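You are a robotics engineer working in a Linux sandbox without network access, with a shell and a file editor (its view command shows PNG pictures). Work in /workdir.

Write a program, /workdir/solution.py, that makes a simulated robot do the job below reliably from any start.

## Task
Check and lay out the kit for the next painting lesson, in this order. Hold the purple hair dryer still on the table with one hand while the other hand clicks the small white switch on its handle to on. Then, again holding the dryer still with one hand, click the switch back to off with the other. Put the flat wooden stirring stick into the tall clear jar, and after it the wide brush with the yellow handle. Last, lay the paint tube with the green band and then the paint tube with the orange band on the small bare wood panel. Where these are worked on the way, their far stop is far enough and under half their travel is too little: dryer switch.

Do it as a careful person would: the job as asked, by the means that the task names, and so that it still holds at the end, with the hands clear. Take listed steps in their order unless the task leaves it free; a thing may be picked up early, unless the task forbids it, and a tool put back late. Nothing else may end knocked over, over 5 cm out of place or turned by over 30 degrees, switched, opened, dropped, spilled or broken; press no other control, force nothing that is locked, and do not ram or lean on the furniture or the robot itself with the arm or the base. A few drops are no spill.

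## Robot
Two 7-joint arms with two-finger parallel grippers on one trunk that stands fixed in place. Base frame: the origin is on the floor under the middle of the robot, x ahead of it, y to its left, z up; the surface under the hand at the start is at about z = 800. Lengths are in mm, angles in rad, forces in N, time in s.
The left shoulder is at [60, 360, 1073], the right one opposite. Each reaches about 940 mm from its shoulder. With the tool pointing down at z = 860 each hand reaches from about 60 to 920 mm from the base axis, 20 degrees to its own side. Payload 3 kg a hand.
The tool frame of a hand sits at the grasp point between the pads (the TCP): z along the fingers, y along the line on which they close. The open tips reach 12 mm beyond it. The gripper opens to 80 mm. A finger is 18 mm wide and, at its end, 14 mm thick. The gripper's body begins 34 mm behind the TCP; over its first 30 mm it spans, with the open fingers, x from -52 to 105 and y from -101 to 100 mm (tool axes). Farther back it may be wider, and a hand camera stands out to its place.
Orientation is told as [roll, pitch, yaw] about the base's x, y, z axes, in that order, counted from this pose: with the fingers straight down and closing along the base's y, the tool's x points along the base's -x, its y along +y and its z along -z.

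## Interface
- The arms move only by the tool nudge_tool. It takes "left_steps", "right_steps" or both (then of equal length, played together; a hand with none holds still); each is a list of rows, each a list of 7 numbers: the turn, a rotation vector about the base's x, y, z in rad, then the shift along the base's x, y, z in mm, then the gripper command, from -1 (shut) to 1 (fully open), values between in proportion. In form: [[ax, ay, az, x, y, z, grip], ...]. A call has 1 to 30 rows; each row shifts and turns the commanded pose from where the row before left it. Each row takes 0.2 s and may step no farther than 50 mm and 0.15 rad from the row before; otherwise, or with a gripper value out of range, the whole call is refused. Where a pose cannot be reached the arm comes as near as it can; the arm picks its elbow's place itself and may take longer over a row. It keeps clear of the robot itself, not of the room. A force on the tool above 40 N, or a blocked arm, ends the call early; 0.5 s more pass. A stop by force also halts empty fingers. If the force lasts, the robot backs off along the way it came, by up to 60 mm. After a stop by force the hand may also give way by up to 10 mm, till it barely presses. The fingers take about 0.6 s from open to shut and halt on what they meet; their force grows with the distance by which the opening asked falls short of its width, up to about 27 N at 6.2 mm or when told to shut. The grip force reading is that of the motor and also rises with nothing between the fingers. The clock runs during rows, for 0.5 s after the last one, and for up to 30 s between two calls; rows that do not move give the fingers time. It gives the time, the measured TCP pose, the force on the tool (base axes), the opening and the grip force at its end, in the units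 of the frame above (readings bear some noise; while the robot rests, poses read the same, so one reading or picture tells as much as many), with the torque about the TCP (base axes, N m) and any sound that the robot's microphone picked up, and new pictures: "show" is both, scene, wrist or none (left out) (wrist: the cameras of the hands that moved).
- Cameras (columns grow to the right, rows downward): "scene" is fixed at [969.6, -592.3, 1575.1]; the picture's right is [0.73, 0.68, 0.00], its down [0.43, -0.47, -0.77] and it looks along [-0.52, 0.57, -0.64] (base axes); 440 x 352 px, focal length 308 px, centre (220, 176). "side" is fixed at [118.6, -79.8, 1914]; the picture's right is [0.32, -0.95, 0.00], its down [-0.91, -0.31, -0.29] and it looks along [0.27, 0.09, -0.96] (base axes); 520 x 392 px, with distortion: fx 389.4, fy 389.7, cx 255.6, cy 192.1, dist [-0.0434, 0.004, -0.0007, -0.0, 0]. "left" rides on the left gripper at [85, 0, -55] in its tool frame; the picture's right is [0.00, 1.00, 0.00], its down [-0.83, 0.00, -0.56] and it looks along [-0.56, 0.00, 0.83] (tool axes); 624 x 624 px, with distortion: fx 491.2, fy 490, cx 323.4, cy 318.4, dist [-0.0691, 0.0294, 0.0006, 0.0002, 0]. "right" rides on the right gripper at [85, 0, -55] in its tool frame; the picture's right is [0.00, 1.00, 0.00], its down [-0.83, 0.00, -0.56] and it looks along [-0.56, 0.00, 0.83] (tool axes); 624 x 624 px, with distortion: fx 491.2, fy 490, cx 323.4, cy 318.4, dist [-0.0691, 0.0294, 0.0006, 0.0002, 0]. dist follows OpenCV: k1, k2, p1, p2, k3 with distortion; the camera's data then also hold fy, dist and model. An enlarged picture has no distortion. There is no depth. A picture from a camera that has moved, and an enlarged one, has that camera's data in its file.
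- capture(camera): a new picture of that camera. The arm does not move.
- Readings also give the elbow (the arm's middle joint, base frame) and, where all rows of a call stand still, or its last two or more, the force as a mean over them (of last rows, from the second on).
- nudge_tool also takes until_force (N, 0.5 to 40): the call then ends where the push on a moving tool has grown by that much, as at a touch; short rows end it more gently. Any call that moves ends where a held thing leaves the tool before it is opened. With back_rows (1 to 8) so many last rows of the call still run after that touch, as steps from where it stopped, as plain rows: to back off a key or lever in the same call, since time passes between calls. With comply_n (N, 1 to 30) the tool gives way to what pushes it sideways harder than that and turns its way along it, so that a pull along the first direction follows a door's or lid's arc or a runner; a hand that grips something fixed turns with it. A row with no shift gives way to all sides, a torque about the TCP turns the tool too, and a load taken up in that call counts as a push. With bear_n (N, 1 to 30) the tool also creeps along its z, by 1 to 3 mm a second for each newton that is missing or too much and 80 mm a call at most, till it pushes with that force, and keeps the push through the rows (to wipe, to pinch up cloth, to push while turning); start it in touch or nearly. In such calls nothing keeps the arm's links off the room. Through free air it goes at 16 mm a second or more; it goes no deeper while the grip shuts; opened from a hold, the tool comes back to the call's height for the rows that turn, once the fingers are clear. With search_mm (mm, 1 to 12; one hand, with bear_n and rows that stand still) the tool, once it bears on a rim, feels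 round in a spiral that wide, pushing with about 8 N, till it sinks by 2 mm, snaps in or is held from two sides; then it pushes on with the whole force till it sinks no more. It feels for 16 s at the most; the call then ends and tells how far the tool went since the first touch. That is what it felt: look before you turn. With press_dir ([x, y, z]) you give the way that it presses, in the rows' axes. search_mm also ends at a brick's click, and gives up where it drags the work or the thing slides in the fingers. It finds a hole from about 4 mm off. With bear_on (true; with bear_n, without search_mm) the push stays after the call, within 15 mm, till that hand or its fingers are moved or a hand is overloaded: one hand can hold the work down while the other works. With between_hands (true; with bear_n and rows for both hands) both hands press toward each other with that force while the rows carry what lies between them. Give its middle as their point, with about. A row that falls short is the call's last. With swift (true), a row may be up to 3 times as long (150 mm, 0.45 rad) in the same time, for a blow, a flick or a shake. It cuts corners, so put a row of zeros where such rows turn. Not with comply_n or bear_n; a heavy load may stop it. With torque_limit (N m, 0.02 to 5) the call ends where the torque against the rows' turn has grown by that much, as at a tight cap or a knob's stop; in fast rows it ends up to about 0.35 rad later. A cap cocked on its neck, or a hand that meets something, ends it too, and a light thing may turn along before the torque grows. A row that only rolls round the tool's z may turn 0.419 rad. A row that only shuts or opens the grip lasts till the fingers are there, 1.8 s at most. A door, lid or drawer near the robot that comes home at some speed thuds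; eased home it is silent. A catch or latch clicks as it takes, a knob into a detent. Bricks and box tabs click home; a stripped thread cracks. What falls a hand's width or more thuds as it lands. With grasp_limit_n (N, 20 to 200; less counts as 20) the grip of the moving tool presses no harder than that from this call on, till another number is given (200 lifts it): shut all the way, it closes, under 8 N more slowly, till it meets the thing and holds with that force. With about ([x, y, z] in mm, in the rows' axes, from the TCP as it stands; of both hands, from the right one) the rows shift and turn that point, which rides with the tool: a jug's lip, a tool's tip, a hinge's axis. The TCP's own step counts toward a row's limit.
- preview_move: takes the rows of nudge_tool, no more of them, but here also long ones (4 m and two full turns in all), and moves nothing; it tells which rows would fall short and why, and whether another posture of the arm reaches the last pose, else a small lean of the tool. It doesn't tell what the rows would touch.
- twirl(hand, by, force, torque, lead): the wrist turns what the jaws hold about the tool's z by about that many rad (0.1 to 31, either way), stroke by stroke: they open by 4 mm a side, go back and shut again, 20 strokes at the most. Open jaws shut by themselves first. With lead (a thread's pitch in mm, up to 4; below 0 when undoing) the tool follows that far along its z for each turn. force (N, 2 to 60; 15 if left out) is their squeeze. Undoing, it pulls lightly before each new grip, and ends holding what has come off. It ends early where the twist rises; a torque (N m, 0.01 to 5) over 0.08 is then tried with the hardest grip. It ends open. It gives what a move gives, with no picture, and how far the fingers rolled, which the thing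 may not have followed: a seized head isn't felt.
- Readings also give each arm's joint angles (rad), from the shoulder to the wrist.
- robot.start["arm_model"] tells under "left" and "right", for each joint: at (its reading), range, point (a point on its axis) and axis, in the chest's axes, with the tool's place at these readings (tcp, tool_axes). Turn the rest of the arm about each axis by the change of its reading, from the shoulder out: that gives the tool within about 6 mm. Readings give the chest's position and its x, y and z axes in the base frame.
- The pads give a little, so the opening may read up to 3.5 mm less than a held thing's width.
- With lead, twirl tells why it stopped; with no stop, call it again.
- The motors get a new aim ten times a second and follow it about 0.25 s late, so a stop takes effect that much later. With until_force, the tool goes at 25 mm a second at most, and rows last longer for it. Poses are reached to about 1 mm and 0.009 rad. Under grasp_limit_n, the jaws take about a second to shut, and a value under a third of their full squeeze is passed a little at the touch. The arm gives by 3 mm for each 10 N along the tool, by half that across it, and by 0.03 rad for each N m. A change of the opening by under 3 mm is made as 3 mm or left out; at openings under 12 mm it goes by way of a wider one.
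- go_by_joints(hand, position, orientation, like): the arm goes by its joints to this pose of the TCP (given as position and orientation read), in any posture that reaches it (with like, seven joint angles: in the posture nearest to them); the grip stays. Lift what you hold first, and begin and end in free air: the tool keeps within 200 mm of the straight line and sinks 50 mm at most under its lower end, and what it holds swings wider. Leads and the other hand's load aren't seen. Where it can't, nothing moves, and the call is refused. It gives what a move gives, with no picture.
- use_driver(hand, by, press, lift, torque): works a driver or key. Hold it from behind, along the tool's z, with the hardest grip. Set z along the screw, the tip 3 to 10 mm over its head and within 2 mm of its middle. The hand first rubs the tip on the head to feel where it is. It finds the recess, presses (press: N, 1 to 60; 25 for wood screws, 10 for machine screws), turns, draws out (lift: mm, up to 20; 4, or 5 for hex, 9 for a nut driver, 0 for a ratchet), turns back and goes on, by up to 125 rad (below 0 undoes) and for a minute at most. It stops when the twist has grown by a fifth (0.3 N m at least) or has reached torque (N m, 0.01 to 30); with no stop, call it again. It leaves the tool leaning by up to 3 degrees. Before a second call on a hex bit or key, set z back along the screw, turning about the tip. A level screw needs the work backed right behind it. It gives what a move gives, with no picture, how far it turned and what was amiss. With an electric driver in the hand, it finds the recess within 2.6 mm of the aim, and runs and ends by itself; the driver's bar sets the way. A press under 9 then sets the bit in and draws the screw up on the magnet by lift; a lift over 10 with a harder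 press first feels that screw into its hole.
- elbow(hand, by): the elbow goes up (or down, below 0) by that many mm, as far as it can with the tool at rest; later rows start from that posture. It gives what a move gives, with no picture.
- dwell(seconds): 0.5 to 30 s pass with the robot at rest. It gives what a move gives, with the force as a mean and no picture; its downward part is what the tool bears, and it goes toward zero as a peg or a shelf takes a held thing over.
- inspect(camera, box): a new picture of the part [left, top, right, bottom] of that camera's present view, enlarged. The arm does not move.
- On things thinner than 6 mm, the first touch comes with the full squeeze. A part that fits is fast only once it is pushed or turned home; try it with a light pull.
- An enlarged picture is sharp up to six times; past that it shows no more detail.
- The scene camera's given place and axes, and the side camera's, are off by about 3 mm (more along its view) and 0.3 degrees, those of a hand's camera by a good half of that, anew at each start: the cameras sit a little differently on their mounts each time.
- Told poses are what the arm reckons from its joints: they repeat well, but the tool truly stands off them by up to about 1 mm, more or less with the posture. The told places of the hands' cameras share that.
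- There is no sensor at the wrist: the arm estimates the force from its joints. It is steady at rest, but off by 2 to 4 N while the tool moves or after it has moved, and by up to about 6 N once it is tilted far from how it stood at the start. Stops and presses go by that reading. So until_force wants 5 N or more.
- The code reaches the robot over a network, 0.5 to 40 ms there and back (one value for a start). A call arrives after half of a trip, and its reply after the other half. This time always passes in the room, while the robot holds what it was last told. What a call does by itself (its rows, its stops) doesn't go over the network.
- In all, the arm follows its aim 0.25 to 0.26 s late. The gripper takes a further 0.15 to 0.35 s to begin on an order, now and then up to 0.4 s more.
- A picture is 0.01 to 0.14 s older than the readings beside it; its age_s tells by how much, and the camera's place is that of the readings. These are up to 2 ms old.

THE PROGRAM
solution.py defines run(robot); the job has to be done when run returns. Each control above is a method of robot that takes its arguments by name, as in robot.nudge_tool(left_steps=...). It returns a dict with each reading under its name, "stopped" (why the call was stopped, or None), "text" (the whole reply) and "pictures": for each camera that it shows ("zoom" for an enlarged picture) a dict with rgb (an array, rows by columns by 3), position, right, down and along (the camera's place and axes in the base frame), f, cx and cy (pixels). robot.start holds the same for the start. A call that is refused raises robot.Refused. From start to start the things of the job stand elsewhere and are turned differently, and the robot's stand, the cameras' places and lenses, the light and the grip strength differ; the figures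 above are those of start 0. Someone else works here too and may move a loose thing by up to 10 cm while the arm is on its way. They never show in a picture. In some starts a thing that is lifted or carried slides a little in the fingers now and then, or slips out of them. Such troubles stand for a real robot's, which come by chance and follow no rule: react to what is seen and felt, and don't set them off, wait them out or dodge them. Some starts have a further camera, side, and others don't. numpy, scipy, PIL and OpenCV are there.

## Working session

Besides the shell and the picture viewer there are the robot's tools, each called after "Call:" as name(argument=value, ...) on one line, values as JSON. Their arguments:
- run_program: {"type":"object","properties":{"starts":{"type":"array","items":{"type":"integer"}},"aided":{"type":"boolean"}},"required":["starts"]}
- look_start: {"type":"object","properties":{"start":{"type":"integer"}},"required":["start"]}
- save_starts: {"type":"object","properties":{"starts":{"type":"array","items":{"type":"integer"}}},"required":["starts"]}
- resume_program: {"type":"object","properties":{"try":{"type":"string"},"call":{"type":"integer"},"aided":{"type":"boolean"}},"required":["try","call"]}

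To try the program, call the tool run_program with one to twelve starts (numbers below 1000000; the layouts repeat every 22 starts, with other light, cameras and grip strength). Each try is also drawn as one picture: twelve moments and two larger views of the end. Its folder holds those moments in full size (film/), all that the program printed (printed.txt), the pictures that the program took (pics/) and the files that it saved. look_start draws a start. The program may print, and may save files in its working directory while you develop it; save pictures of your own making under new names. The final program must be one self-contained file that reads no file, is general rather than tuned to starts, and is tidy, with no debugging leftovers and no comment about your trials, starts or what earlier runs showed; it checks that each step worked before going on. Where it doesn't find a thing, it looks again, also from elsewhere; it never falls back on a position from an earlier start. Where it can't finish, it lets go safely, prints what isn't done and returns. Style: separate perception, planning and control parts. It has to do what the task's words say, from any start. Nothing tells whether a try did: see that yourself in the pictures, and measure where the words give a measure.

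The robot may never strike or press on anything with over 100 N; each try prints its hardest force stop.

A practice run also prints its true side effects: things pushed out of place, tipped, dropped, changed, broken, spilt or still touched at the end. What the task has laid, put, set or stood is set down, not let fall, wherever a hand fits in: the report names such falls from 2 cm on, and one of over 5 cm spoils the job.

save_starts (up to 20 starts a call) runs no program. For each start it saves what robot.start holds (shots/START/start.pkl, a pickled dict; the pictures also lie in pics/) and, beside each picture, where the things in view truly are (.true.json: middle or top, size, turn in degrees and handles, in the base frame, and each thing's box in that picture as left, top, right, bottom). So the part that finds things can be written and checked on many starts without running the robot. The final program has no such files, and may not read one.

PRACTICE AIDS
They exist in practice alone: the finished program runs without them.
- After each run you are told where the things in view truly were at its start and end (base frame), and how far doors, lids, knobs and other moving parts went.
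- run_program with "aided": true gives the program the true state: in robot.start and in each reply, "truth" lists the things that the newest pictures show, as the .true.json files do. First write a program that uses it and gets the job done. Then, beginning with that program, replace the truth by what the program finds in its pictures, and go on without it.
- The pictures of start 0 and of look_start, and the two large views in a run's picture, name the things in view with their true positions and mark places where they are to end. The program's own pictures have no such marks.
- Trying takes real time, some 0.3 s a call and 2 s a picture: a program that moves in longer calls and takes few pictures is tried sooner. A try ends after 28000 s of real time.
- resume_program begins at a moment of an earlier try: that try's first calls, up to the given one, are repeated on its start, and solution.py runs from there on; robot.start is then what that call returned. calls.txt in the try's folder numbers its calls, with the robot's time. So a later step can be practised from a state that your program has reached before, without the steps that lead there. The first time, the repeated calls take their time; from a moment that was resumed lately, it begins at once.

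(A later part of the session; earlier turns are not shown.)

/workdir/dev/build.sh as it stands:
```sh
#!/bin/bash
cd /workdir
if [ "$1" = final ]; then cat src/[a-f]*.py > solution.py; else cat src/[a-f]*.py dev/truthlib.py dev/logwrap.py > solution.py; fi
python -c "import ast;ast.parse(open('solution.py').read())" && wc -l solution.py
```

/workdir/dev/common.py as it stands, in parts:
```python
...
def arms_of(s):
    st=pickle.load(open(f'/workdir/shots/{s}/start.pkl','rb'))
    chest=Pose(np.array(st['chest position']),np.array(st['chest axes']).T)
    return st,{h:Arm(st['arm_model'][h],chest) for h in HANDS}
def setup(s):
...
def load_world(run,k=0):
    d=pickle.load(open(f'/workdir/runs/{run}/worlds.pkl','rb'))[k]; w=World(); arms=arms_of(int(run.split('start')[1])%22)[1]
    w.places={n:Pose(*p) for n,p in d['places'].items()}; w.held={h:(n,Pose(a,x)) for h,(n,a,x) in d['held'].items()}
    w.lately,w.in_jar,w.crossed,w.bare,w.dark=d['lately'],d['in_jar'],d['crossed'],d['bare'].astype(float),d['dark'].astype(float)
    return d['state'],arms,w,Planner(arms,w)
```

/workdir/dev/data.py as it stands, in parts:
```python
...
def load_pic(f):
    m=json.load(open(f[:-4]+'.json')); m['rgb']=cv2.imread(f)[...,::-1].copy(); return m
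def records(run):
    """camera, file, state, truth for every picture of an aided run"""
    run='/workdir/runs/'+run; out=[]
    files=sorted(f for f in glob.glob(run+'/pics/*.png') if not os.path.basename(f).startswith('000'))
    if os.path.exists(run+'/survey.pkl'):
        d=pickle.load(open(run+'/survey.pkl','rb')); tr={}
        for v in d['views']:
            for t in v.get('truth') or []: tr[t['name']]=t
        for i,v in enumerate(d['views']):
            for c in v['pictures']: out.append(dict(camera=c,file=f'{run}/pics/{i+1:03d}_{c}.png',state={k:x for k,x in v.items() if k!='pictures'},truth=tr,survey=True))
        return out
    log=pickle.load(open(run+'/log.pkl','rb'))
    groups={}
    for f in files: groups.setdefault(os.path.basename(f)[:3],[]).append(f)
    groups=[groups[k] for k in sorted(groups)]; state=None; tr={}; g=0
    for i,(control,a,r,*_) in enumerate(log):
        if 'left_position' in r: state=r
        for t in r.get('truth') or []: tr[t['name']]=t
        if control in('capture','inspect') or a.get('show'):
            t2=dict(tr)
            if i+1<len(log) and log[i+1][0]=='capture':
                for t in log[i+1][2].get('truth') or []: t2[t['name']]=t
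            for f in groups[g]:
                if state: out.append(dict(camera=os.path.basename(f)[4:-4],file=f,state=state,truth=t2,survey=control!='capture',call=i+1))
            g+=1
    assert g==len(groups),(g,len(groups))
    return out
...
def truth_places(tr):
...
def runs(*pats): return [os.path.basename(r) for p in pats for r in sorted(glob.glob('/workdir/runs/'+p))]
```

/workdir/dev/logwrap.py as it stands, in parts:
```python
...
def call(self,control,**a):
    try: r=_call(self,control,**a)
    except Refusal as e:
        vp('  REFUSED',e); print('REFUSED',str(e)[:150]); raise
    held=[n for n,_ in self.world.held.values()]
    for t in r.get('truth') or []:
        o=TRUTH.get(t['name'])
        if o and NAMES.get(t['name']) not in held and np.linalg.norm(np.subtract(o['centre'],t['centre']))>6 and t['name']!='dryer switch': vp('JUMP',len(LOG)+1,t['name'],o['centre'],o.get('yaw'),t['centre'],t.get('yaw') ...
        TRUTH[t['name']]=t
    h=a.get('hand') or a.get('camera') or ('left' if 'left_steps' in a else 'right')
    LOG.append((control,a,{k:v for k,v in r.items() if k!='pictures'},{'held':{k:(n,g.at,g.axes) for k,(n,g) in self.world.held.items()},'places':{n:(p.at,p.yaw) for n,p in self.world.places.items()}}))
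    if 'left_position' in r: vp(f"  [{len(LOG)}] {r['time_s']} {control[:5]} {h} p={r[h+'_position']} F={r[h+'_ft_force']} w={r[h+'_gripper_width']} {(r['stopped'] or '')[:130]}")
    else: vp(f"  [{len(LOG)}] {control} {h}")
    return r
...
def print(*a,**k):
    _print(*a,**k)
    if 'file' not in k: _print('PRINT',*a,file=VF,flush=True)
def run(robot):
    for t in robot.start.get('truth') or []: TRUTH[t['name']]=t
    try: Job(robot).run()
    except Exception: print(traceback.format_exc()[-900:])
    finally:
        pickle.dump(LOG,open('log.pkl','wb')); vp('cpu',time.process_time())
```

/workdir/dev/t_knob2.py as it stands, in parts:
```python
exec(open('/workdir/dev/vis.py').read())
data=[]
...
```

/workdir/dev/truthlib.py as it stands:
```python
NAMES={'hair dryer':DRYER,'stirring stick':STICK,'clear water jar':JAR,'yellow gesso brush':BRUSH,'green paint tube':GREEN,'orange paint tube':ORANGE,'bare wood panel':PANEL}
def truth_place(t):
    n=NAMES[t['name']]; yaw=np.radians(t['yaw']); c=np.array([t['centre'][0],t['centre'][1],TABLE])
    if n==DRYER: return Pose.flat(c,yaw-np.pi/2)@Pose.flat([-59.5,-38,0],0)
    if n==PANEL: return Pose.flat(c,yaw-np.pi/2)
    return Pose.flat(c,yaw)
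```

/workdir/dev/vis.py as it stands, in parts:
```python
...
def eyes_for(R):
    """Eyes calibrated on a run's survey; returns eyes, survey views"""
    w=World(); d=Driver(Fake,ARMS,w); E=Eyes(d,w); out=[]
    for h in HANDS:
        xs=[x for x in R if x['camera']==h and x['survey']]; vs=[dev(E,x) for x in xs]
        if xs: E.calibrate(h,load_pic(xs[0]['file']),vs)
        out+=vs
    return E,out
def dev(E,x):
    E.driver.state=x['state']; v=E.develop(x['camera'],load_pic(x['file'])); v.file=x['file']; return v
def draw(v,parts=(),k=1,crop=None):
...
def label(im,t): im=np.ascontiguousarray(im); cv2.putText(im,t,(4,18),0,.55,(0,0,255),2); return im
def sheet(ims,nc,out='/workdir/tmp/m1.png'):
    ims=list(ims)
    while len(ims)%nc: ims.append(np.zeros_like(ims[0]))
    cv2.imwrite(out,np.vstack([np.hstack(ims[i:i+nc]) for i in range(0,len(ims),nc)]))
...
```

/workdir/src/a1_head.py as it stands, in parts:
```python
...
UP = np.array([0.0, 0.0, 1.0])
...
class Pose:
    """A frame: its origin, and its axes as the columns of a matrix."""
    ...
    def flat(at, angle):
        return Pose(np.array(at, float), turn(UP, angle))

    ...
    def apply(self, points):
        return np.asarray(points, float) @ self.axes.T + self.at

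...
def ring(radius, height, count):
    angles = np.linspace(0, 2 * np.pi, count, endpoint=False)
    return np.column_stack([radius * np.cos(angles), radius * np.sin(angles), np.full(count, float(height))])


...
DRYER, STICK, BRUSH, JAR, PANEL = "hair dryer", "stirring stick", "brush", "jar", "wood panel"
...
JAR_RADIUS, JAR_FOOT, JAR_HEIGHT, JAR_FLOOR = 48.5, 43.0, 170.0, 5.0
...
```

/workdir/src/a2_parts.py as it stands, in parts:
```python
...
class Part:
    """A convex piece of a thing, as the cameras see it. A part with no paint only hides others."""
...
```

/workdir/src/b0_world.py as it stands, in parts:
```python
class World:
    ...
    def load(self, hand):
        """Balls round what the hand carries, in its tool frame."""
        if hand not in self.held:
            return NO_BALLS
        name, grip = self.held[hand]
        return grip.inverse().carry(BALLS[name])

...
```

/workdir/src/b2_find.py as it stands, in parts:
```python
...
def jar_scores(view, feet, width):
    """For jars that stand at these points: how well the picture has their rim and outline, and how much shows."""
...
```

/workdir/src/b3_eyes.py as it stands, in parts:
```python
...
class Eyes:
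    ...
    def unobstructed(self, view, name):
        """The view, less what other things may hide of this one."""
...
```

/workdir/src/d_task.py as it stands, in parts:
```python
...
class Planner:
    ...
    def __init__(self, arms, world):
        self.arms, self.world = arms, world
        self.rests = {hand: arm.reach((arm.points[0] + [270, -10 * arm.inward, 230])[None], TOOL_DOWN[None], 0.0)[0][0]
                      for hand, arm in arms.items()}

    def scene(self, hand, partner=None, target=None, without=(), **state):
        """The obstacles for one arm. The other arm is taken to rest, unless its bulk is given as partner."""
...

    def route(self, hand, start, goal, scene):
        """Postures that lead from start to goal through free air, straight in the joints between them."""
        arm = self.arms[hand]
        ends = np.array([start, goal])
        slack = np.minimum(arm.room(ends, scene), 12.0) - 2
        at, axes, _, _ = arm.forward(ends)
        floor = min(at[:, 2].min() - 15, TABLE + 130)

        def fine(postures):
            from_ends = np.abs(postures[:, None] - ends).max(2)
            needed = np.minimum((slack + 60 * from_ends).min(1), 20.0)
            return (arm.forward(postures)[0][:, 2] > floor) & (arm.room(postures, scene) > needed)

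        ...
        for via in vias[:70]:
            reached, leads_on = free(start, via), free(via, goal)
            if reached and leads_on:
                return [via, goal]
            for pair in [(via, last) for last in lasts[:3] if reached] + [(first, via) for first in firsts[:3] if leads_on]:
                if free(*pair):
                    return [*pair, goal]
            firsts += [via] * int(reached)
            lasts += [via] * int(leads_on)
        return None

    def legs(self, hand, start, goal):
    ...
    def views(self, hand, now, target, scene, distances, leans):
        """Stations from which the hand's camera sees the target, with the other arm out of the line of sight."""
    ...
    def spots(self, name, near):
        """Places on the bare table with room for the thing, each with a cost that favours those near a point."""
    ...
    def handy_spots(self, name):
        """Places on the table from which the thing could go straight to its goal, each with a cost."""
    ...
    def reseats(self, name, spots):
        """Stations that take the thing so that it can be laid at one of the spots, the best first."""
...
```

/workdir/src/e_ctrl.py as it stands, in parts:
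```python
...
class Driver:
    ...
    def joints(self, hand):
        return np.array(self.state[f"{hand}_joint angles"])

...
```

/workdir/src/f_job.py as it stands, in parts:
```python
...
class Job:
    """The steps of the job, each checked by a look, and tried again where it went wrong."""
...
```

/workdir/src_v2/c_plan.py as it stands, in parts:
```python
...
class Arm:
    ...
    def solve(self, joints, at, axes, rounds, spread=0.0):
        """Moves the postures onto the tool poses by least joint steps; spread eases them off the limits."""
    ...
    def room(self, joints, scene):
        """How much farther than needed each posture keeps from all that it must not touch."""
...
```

```bash
cd /workdir && cat > dev/replay.py <<'E'
"""Feeds a Job with the logged replies of a run, up to a call."""
exec(open('/workdir/dev/vis.py').read())
class Halt(BaseException): pass
class Replay:
    class Refused(Exception): pass
    def __init__(self,run,upto):
        d='/workdir/runs/'+run; self.log=pickle.load(open(d+'/log.pkl','rb')); self.upto=upto; self.i=0
        self.start=arms_of(int(run.split('start')[1])%22)[0]
        if os.path.exists(d+'/start.pkl'): self.start=pickle.load(open(d+'/start.pkl','rb'))
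        groups={}
        for f in sorted(glob.glob(d+'/pics/*.png')):
            if not os.path.basename(f).startswith('000'): groups.setdefault(os.path.basename(f).split('_')[0],[]).append(f)
        self.groups=[groups[k] for k in sorted(groups,key=int)]; self.g=0; self.files=[]
    def __getattr__(self,control):
        def call(**a):
            if self.i>=min(self.upto,len(self.log)) : raise Halt()
            c,b,r,*_=self.log[self.i]
            if c!=control: print('DIVERGED at',self.i+1,c,control); raise Halt()
            self.i+=1; r=dict(r)
            if c in('capture','inspect') or b.get('show'):
                self.files=self.groups[self.g]; r['pictures']={os.path.basename(f).split('_')[1][:-4]:load_pic(f) for f in self.files}; self.g+=1
            return r
        return call
def replay(run,upto=9999):
    J=Job(Replay(run,upto)); J.views=[]
    _d=J.eyes.develop
    def develop(h,p): v=_d(h,p); v.call=J.driver.robot.i; J.views.append(v); return v
    J.eyes.develop=develop
    try: J.run()
    except Halt: pass
    return J
E
python - <<'E'
f='/workdir/dev/logwrap.py'; s=open(f).read()
s=s.replace('''    try: Job(robot).run()''','''    pickle.dump({k:v for k,v in robot.start.items() if k!='pictures'},open('start.pkl','wb'))
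    try: Job(robot).run()''')
open(f,'w').write(s)
E
grep -n -B3 'take brush' runs/009_start2/verbose.txt | head -5; grep '^  \[' runs/009_start2/verbose.txt | sed -n '86,100p' | cut -c1-100
cat > tmp/t1.py <<'E'
exec(open('/workdir/dev/replay.py').read())
J=replay('009_start2',92); w,P=J.world,J.planner
print(J.driver.robot.i, list(w.places))
pickle.dump((w.bare,w.dark,{n:(p.at,p.axes) for n,p in w.places.items()},w.in_jar),open('tmp/w2.pkl','wb'))
im=cv2.resize((np.dstack([w.bare,w.bare,np.maximum(w.bare,w.dark)])[::-1,::-1]*255).astype(np.uint8),None,fx=2,fy=2)
cv2.imwrite('tmp/m1.png',im)
sp=P.spots(BRUSH,w.places[BRUSH].at); print(len(sp))
sp=P.handy_spots(BRUSH); print(len(sp),[(s.at[:2],round(s.yaw,1),round(c,1)) for s,c in sp[::6]])
print(P.reseats(BRUSH,sp))
v=[v for v in J.views if 76<=v.call<=80]; print([x.call for x in v])
x=v[-1]; 
def jarparts(p): return [Part('green',p.apply(ring(JAR_RADIUS,JAR_HEIGHT,40))),Part('green',p.apply(ring(JAR_FOOT,0,40)))]
t=Pose.flat([411,221,800],0); e=Pose.flat([413,213.2,800],0)
sheet([draw(x,jarparts(t),2,(t.at+UP*100,600)),draw(x,jarparts(e),2,(t.at+UP*100,600))],2,'tmp/m2.png')
print(jar_scores(J.eyes.unobstructed(x,JAR),np.array([t.at,e.at]),1.2))
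E
python tmp/t1.py
```

```text
171-    saw jar [410.5 221.2 800. ] 0 q0.87 sh1.00 err [ 0.4 -0.2] 176.0 
172-    saw brush [339.8 337.9 800. ] 157 q0.99 sh0.81 err [ 1.5 -0.4] -0.3 
173-< is_in_place True 0.4s
174:> take brush
--
  [86] 156.4 go_by right p=[330.0, -370.4, 1302.5] F=[-0.5, -0.1, 0.3] w=79.9 
  [87] 161.4 go_by left p=[329.6, 370.0, 1303.3] F=[1.5, -1.7, -0.7] w=25.8 
  [88] 164.9 go_by right p=[440.7, 185.1, 1116.5] F=[1.2, -2.1, -0.1] w=79.9 
  [89] capture right
  [90] 168.7 nudge right p=[441.5, 184.7, 1116.5] F=[1.3, -2.1, 0.1] w=27.1 
  [91] 171.3 nudge right p=[441.5, 184.7, 1116.5] F=[1.2, -1.9, 0.2] w=47.1 
  [92] 172.6 nudge left p=[329.6, 370.0, 1303.3] F=[2.4, 0.4, -0.3] w=25.8 
  [93] 173.3 nudge right p=[441.5, 184.7, 1116.5] F=[1.3, -1.9, 0.0] w=47.1 
  [94] 176.8 nudge right p=[441.5, 184.7, 1116.5] F=[1.2, -2.0, 0.3] w=27.1 
  [95] 179.6 nudge right p=[441.5, 184.7, 1116.5] F=[1.3, -1.9, 0.2] w=47.1 
  [96] 180.9 nudge right p=[441.5, 184.7, 1116.5] F=[1.2, -2.0, 0.4] w=47.1 
  [97] 184.4 nudge right p=[441.5, 184.7, 1116.5] F=[1.3, -2.0, 0.2] w=27.1 
  [98] 187.3 nudge right p=[441.5, 184.7, 1116.5] F=[1.2, -1.9, 0.2] w=47.1 
  [99] 188.6 nudge right p=[441.5, 184.7, 1116.5] F=[1.2, -1.9, 0.3] w=47.1 
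  [100] 192.0 nudge right p=[441.5, 184.7, 1116.5] F=[1.2, -1.9, 0.3] w=27.1 
Trouble while trying to put the brush into the jar: no arm can get there
92 ['hair dryer', 'jar', 'green paint tube', 'orange paint tube', 'wood panel', 'brush']
253
80 [(array([380., 400.]), 3.1, 0.4), (array([380., 440.]), -2.6, 0.5), (array([420., 440.]), -2.1, 0.6), (array([460., 440.]), 3.1, 0.7), (array([460., 440.]), 2.6, 0.7), (array([420., 440.]), 2.6, 0.9), (array([500., 400.]), -1.0, 1.0), (array([500., 360.]), -1.0, 1.0), (array([500., 320.]), -1.0, 1.2), (array([420.,  80.]), 0.5, 1.3), (array([500.,  80.]), -2.6, 1.3), (array([660., 320.]), 2.1, 1.4), (array([500.,  80.]), 0.5, 1.4), (array([460.,  40.]), -2.6, 1.4)]
[Station(hand='right', poses=[Pose(at=array([319.58, 346.6 , 811.5 ]), axes=array([[ 0.92, -0.39,  0.  ],
       [-0.39, -0.92,  0.  ],
       [ 0.  ,  0.  , -1.  ]])), Pose(at=array([319.58, 346.6 , 841.5 ]), axes=array([[ 0.92, -0.39,  0.  ],
       [-0.39, -0.92,  0.  ],
       [ 0.  ,  0.  , -1.  ]])), Pose(at=array([319.58, 346.6 , 941.5 ]), axes=array([[ 0.92, -0.39,  0.  ],
       [-0.39, -0.92,  0.  ],
       [ 0.  ,  0.  , -1.  ]]))], joints=array([[ 1.22,  0.97,  0.  ,  1.24,  0.  ,  0.93, -1.52],
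       [ 1.22,  0.92,  0.  ,  1.25,  0.  ,  0.97, -1.52],
       [ 1.22,  0.79,  0.  ,  1.22,  0.  ,  1.13, -1.52]]), cost=1.9245032174813348, option=1, grip=Pose(at=array([22. ,  0. , 11.5]), axes=array([[-1.,  0.,  0.],
       [ 0.,  1.,  0.],
       [ 0.,  0., -1.]])), draw=None), Station(hand='right', poses=[Pose(at=array([362.76, 328.04, 813.04]), axes=array([[ 0.86, -0.39,  0.32],
       [-0.37, -0.92, -0.14],
       [ 0.34,  0.  , -0.94]])), Pose(at=array([362.76, 328.04, 843.04]), axes=array([[ 0.86, -0.39,  0.32],
       [-0.37, -0.92, -0.14],
       [ 0.34,  0.  , -0.94]])), Pose(at=array([362.76, 328.04, 943.04]), axes=array([[ 0.86, -0.39,  0.32],
       [-0.37, -0.92, -0.14],
       [ 0.34,  0.  , -0.94]]))], joints=array([[ 0.98,  1.04,  0.38,  1.18, -0.77,  1.11, -1.14],
       [ 0.98,  0.99,  0.39,  1.2 , -0.76,  1.14, -1.15],
       [ 0.96,  0.85,  0.43,  1.18, -0.71,  1.28, -1.22]]), cost=3.4327713402666906, option=23, grip=Pose(at=array([-25.  ,   0.  ,  13.04]), axes=array([[-0.94,  0.  , -0.34],
       [ 0.  ,  1.  ,  0.  ],
       [ 0.34,  0.  , -0.94]])), draw=None), Station(hand='right', poses=[Pose(at=array([339.79, 337.91, 813.04]), axes=array([[ 0.86, -0.39,  0.32],
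       [-0.37, -0.92, -0.14],
       [ 0.34,  0.  , -0.94]])), Pose(at=array([339.79, 337.91, 843.04]), axes=array([[ 0.86, -0.39,  0.32],
       [-0.37, -0.92, -0.14],
       [ 0.34,  0.  , -0.94]])), Pose(at=array([339.79, 337.91, 943.04]), axes=array([[ 0.86, -0.39,  0.32],
       [-0.37, -0.92, -0.14],
       [ 0.34,  0.  , -0.94]]))], joints=array([[ 1.02,  1.05,  0.38,  1.16, -0.77,  1.13, -1.11],
       [ 1.01,  1.  ,  0.39,  1.18, -0.75,  1.16, -1.13],
       [ 1.  ,  0.86,  0.43,  1.16, -0.7 ,  1.3 , -1.19]]), cost=4.7812525841438145, option=13, grip=Pose(at=array([ 0.  ,  0.  , 13.04]), axes=array([[-0.94,  0.  , -0.34],
       [ 0.  ,  1.  ,  0.  ],
       [ 0.34,  0.  , -0.94]])), draw=None), Station(hand='right', poses=[Pose(at=array([277.32, 364.77, 813.04]), axes=array([[ 0.86, -0.39, -0.32],
       [-0.37, -0.92,  0.14],
       [-0.34,  0.  , -0.94]])), Pose(at=array([277.32, 364.77, 843.04]), axes=array([[ 0.86, -0.39, -0.32],
       [-0.37, -0.92,  0.14],
       [-0.34,  0.  , -0.94]])), Pose(at=array([277.32, 364.77, 943.04]), axes=array([[ 0.86, -0.39, -0.32],
       [-0.37, -0.92,  0.14],
       [-0.34,  0.  , -0.94]]))], joints=array([[ 1.13,  0.99,  0.12,  1.23,  0.31,  0.94, -1.73],
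       [ 1.13,  0.94,  0.12,  1.25,  0.31,  0.97, -1.71],
       [ 1.13,  0.8 ,  0.11,  1.23,  0.3 ,  1.12, -1.66]]), cost=6.69972984441258, option=45, grip=Pose(at=array([68.  ,  0.  , 13.04]), axes=array([[-0.94,  0.  ,  0.34],
       [ 0.  ,  1.  ,  0.  ],
       [-0.34,  0.  , -0.94]])), draw=None)]
[78]
(array([0.65, 0.66]), array([1., 1.]))
```

View /workdir/tmp/m2.png

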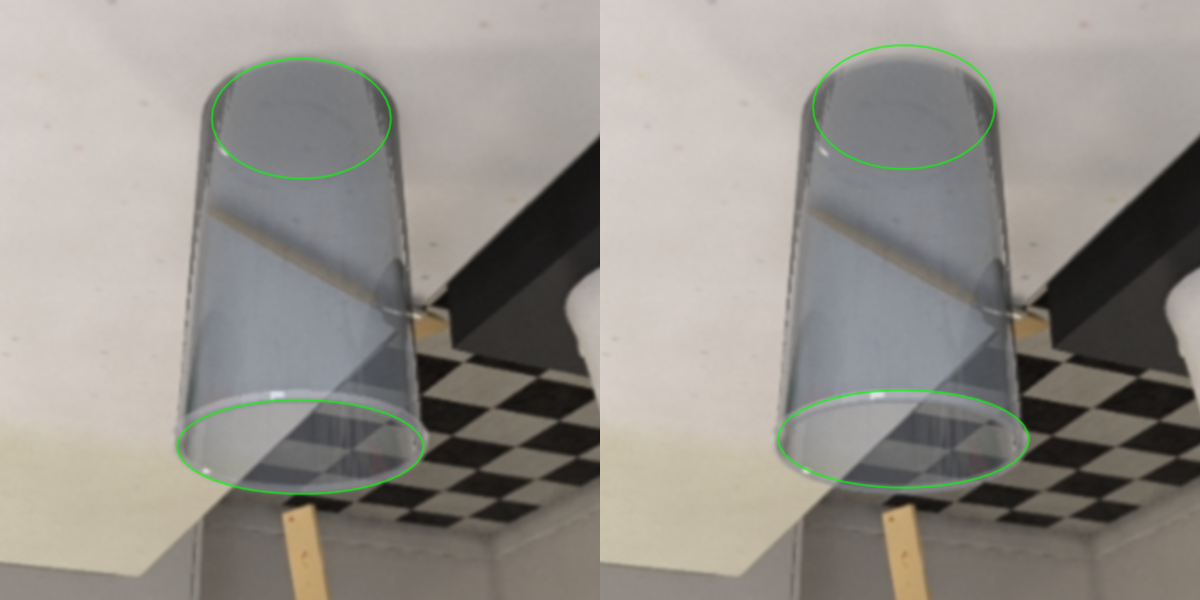

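View /workdir/tmp/m1.png

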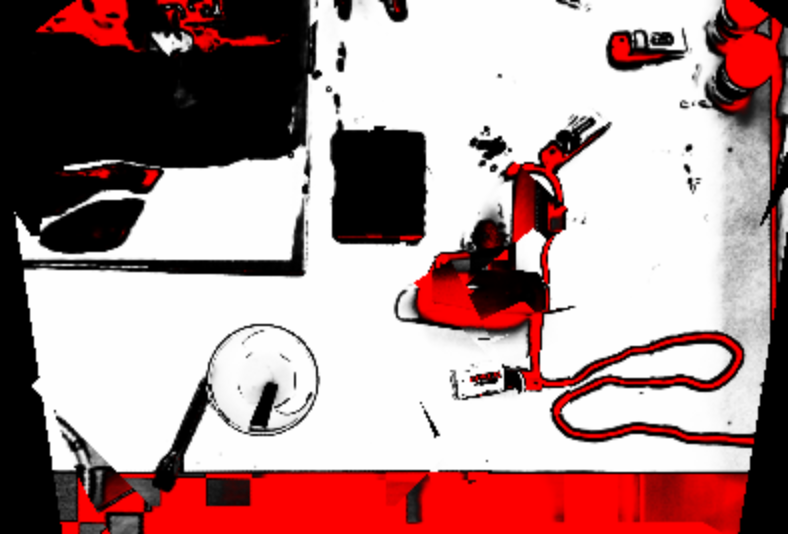

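```bash
cd /workdir && cat > tmp/t1.py <<'E'
exec(open('/workdir/dev/common.py').read())
st,arms,w,P=setup(2)
w.bare,w.dark,pl,w.in_jar=pickle.load(open('tmp/w2.pkl','rb')); w.places={n:Pose(*p) for n,p in pl.items()}
log=pickle.load(open('runs/009_start2/log.pkl','rb'))
q=np.array(log[90][2]['right_joint angles']); print(q,P.rests)
sp=P.handy_spots(BRUSH); rs=P.reseats(BRUSH,sp); A=arms['right']
sc=P.scene('right',opening=27)
for r in rs:
    g=r.joints[-1]
    print(g,A.room(r.joints,sc),A.room(np.linspace(q,g,15),sc))
    print(P.route('right',q,g,sc),P.route('right',P.rests['right'],g,sc))
    up=A.solve(np.tile(g,(6,1)),r.poses[-1].at+np.arange(6)[:,None]*40*UP,np.tile(r.poses[-1].axes,(6,1,1)),8)[0]; print(A.room(up,sc))
E
python tmp/t1.py
```

```text
[0.68 0.33 0.14 1.59 0.58 1.26 1.42] {'left': array([-0.04, -0.82,  0.  ,  2.18,  0.  ,  1.78, -0.04]), 'right': array([-0.04, -0.82, -0.  ,  2.18, -0.  ,  1.78, -0.04])}
[ 1.22  0.79  0.    1.22  0.    1.13 -1.52] [ 7.64  7.48 19.53] [63.35 68.02 65.13 50.2  37.64 28.39 23.43 20.65  9.72  8.57 19.45 14.95 12.52 10.95 19.53]
None None
[ 19.53  -7.06 -42.74 -59.32 -83.6  -92.55]
[ 0.96  0.85  0.43  1.18 -0.71  1.28 -1.22] [ 3.73  2.8  20.87] [63.35 67.33 59.26 44.78 35.23 31.32 22.11 10.9  -0.07 -8.43 -6.69  5.32 13.32 20.19 20.87]
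None None
[ 20.87  19.6  -10.33 -30.94 -47.04 -70.  ]
[ 1.    0.86  0.43  1.16 -0.7   1.3  -1.19] [8.99 5.27 0.8 ] [63.35 67.28 56.5  40.97 30.84 27.01 21.67 10.88  0.74 -4.44 -2.71  5.85 22.16 20.95  0.8 ]
None None
[  0.8   16.51   8.54 -16.44 -52.73 -70.88]
[ 1.13  0.8   0.11  1.23  0.3   1.12 -1.66] [-5.89 21.53 23.28] [63.35 68.36 66.09 51.17 38.1  27.62 20.59 17.8  17.91 14.79 17.44  6.13 -7.82 -1.19 23.28]
None None
[ 23.28   5.71 -31.36 -58.43 -66.29 -78.2 ]
```

```bash
cd /workdir && python - <<'E'
import cv2,glob,numpy as np,os,json
ims=[]
for s in range(22):
    f=f'shots/{s}/pics/000_scene.png'; im=cv2.resize(cv2.imread(f),(330,264),interpolation=cv2.INTER_AREA); cv2.putText(im,str(s),(4,18),0,.6,(0,0,255),2); ims.append(im)
while len(ims)%5: ims.append(np.zeros_like(ims[0]))
cv2.imwrite('tmp/m1.png',np.vstack([np.hstack(ims[i:i+5]) for i in range(0,len(ims),5)]))
E
```

```text
(no output)
```

View /workdir/tmp/m1.png

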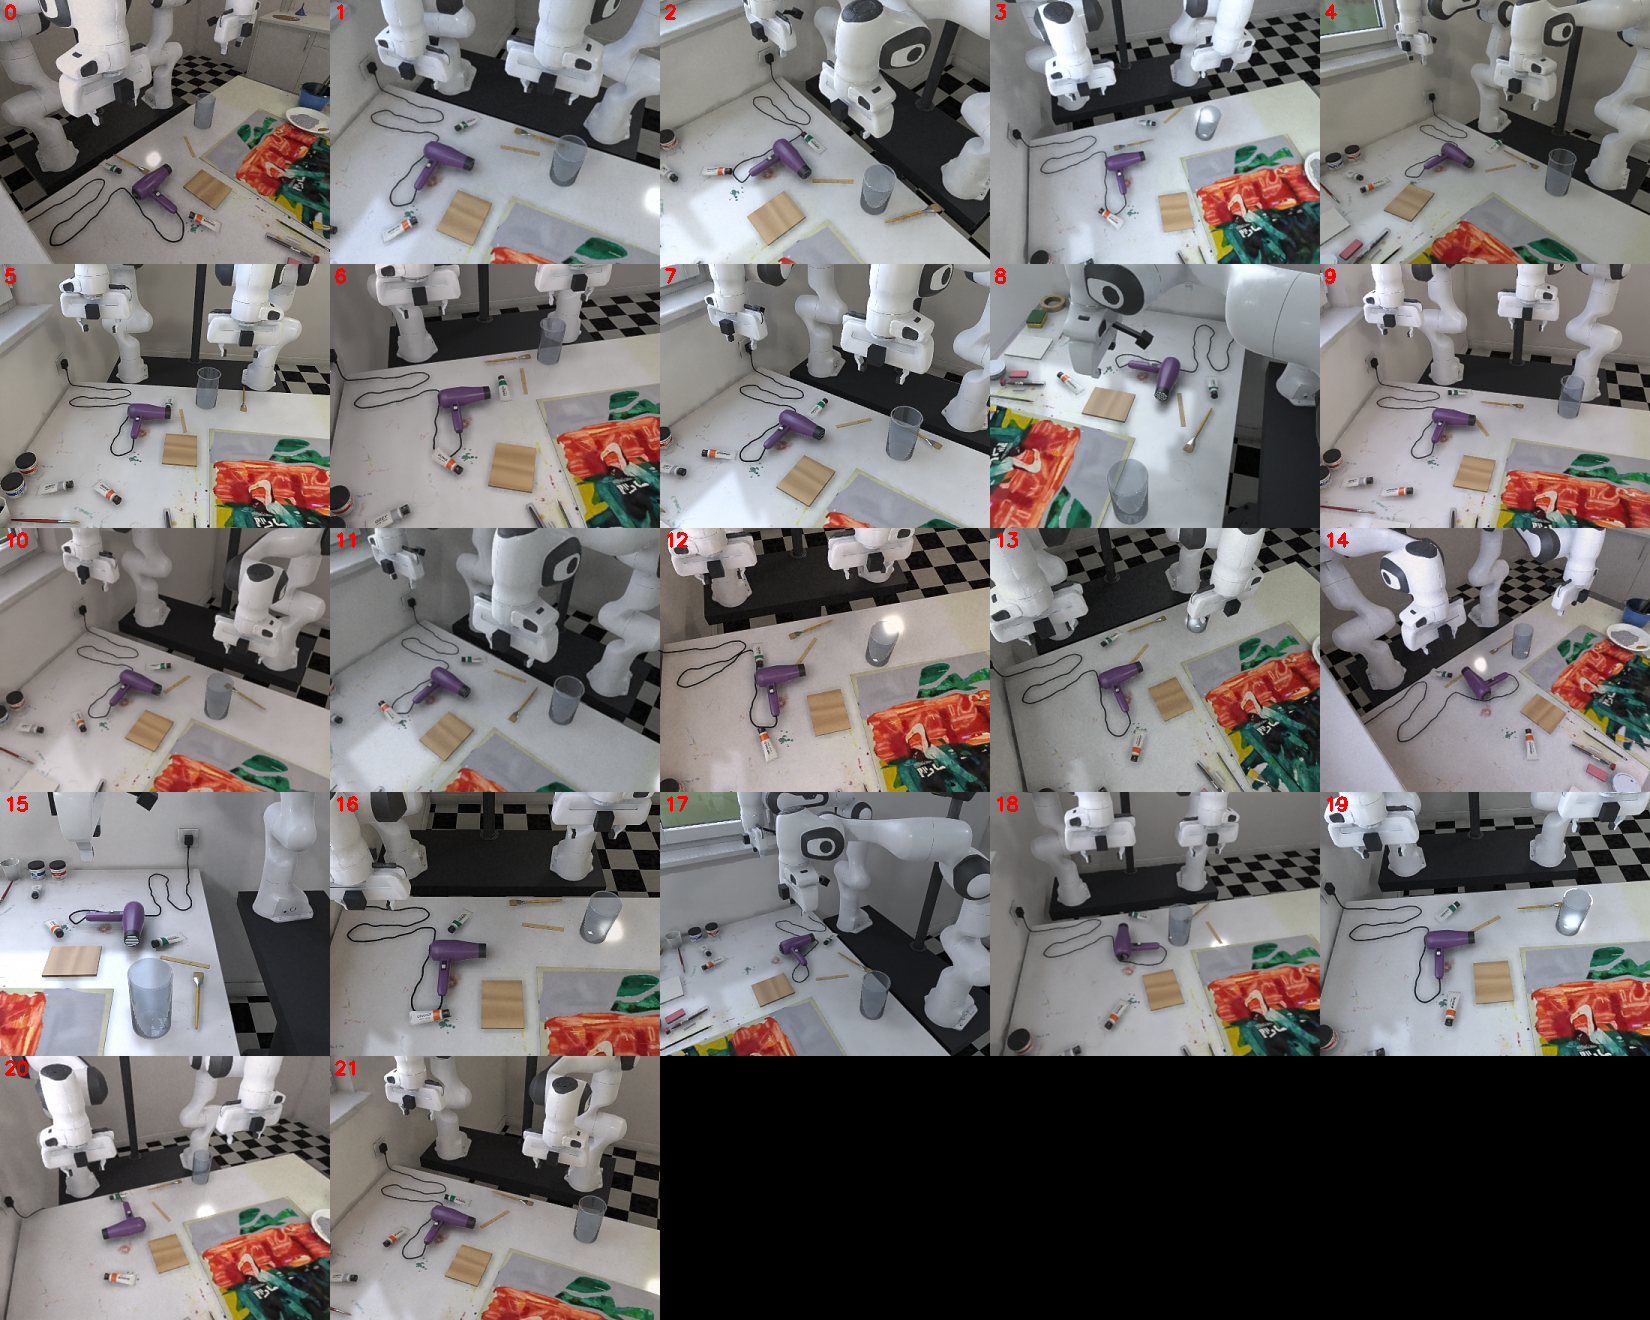

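```bash
cd /workdir && python - <<'E'
f='src/d_task.py'; s=open(f).read()
s=s.replace("[270, -10 * arm.inward, 230]","[240, -10 * arm.inward, 380]")
s=s.replace('''    def route(self, hand, start, goal, scene):
        """Postures that lead from start to goal through free air, straight in the joints between them."""
''','''    def route(self, hand, start, goal, scene, spare=20.0):
        """Postures that lead from start to goal with room to spare, straight in the joints between them."""
''').replace("(slack + 60 * from_ends).min(1), 20.0)","(slack + 3 * spare * from_ends).min(1), spare)")
s=s.replace('''            lasts += [via] * int(leads_on)
        return None
''','''            lasts += [via] * int(leads_on)
        return self.route(hand, start, goal, scene, spare - 15) if spare > 15 else None
''')
open(f,'w').write(s)
E
python tmp/t1.py
cat > tmp/t2.py <<'E'
exec(open('/workdir/dev/vis.py').read())
data=[]
for run in runs('00[5-9]*'):
    try: R=records(run)
    except Exception as e: print(run,e); continue
    E,_=eyes_for(R)
    for x in R:
        t=truth_places(x['truth']).get(JAR)
        if t is None or abs(x['truth']['clear water jar']['centre'][2]-885)>2: continue
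        v=dev(E,x); q,sh=jar_scores(v,t.at[None],1.2)
        if sh[0]>0.6 and q[0]>0.4 and np.linalg.norm(v.at-t.at)<800:
            d=v.at-t.at-110*UP; data.append((run,x['file'],v.at,v.axes,v.focal,v.centre,np.packbits(v.clear),t.at,np.arctan2(np.hypot(d[0],d[1]),d[2]),np.linalg.norm(d)))
pickle.dump(data,open('tmp/jars.pkl','wb')); print(len(data),np.round(sorted(d[-2] for d in data),1))
E
python tmp/t2.py
```

```text
[0.68 0.33 0.14 1.59 0.58 1.26 1.42] {'left': array([-0.04, -0.63,  0.  ,  1.61,  0.  ,  2.16, -0.04]), 'right': array([-0.04, -0.63, -0.  ,  1.61,  0.  ,  2.16, -0.04])}
[ 1.22  0.79  0.    1.22  0.    1.13 -1.52] [ 7.33  7.48 19.53] [63.35 68.02 77.02 69.95 57.41 44.49 32.32 20.65  9.72  8.57 19.45 26.97 18.48 10.95 19.53]
[array([ 1.08,  0.54,  0.08,  1.23,  0.29,  1.3 , -0.39]), array([ 1.22,  0.79,  0.  ,  1.22,  0.  ,  1.13, -1.52])] [array([ 1.22,  0.79,  0.  ,  1.22,  0.  ,  1.13, -1.52])]
[ 19.53  49.55  63.47  61.84  23.07 -14.37]
[ 0.96  0.85  0.43  1.18 -0.71  1.28 -1.22] [ 3.73  2.8  20.56] [63.35 67.33 74.87 60.89 46.55 34.56 22.11 10.9  -0.07 -8.43 -6.69  5.32 13.32 20.19 20.56]
[array([ 0.92,  0.58,  0.36,  1.2 , -0.16,  1.39, -0.2 ]), array([ 0.96,  0.85,  0.43,  1.18, -0.71,  1.28, -1.22])] [array([ 0.81,  0.52,  0.29,  1.13, -0.45,  1.29, -1.34]), array([ 0.96,  0.85,  0.43,  1.18, -0.71,  1.28, -1.22])]
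[20.56 29.64 51.38 65.26 38.8   2.04]
[ 1.    0.86  0.43  1.16 -0.7   1.3  -1.19] [8.99 4.96 0.49] [63.35 67.28 74.69 61.24 47.47 33.47 21.67 10.88  0.74 -4.44  3.73 18.87 32.45 20.66  0.49]
[array([ 0.94,  0.59,  0.36,  1.19, -0.15,  1.41, -0.18]), array([ 1.  ,  0.86,  0.43,  1.16, -0.7 ,  1.3 , -1.19])] [array([ 1.  ,  0.86,  0.43,  1.16, -0.7 ,  1.3 , -1.19])]
[ 0.49 16.24 38.97 64.9  45.94 12.76]
[ 1.13  0.8   0.11  1.23  0.3   1.12 -1.66] [-5.89 21.53 23.28] [63.35 68.36 78.1  73.49 59.53 48.7  35.98 26.7  22.13 25.14 22.29  6.13 -7.82 -1.19 23.28]
[array([ 0.98,  0.44,  0.1 ,  1.33,  0.58,  1.23, -1.01]), array([ 1.13,  0.8 ,  0.11,  1.23,  0.3 ,  1.12, -1.66])] [array([ 0.87,  0.35,  0.13,  1.24,  0.16,  1.47, -1.1 ]), array([ 1.13,  0.8 ,  0.11,  1.23,  0.3 ,  1.12, -1.66])]
[23.28 35.89 62.81 62.9  44.27  9.63]Traceback (most recent call last):
  File "/workdir/tmp/t2.py", line 6, in <module>
    E,_=eyes_for(R)
        ~~~~~~~~^^^
  File "<string>", line 9, in eyes_for
  File "<string>", line 14, in dev
  File "<string>", line 3, in load_pic
FileNotFoundError: [Errno 2] No such file or directory: '/workdir/runs/005_start10/pics/001_left.json'
```

```bash
cd /workdir && for r in runs/*; do echo $r $(ls $r/pics 2>/dev/null | wc -l) $(ls $r | tr '\n' ' '); done | cut -c1-150; df -h /workdir | tail -1
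```

```text
runs/003_start0 30 calls.txt film film.png pics printed.txt solution.py
runs/004_start0 22 calls.txt film film.png pics printed.txt solution.py survey.pkl
runs/004_start1 22 calls.txt film film.png pics printed.txt solution.py survey.pkl
runs/004_start10 22 calls.txt film film.png pics printed.txt solution.py survey.pkl
runs/004_start11 22 calls.txt film film.png pics printed.txt solution.py survey.pkl
runs/004_start2 22 calls.txt film film.png pics printed.txt solution.py survey.pkl
runs/004_start3 22 calls.txt film film.png pics printed.txt solution.py survey.pkl
runs/004_start4 22 calls.txt film film.png pics printed.txt solution.py survey.pkl
runs/004_start5 22 calls.txt film film.png pics printed.txt solution.py survey.pkl
runs/004_start6 22 calls.txt film film.png pics printed.txt solution.py survey.pkl
runs/004_start7 22 calls.txt film film.png pics printed.txt solution.py survey.pkl
runs/004_start8 22 calls.txt film film.png pics printed.txt solution.py survey.pkl
runs/004_start9 22 calls.txt film film.png pics printed.txt solution.py survey.pkl
runs/005_start10 26 calls.txt film film.png pics printed.txt solution.py survey.pkl sweep.pkl
runs/006_start0 86 calls.txt film film.png log.pkl pics printed.txt solution.py
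runs/007_start12 152 calls.txt film film.png log.pkl pics printed.txt solution.py verbose.txt
runs/007_start13 152 calls.txt film film.png log.pkl pics printed.txt solution.py verbose.txt
runs/007_start14 126 calls.txt film film.png log.pkl pics printed.txt solution.py verbose.txt
runs/007_start17 152 calls.txt film film.png log.pkl pics printed.txt solution.py verbose.txt
runs/007_start18 74 calls.txt film film.png log.pkl pics printed.txt solution.py verbose.txt
runs/007_start20 152 calls.txt film film.png log.pkl pics printed.txt solution.py verbose.txt
runs/008_start0 40 calls.txt film film.png log.pkl pics printed.txt solution.py verbose.txt
runs/009_start0 68 calls.txt film film.png log.pkl pics printed.txt solution.py verbose.txt
runs/009_start1 70 calls.txt film film.png log.pkl pics printed.txt solution.py verbose.txt
runs/009_start2 46 calls.txt film film.png log.pkl pics printed.txt solution.py verbose.txt
/dev/vda        252G  2.2G   79G   3% /
```

```bash
cd /workdir && dev/build.sh
```

```text
2049 solution.py
```

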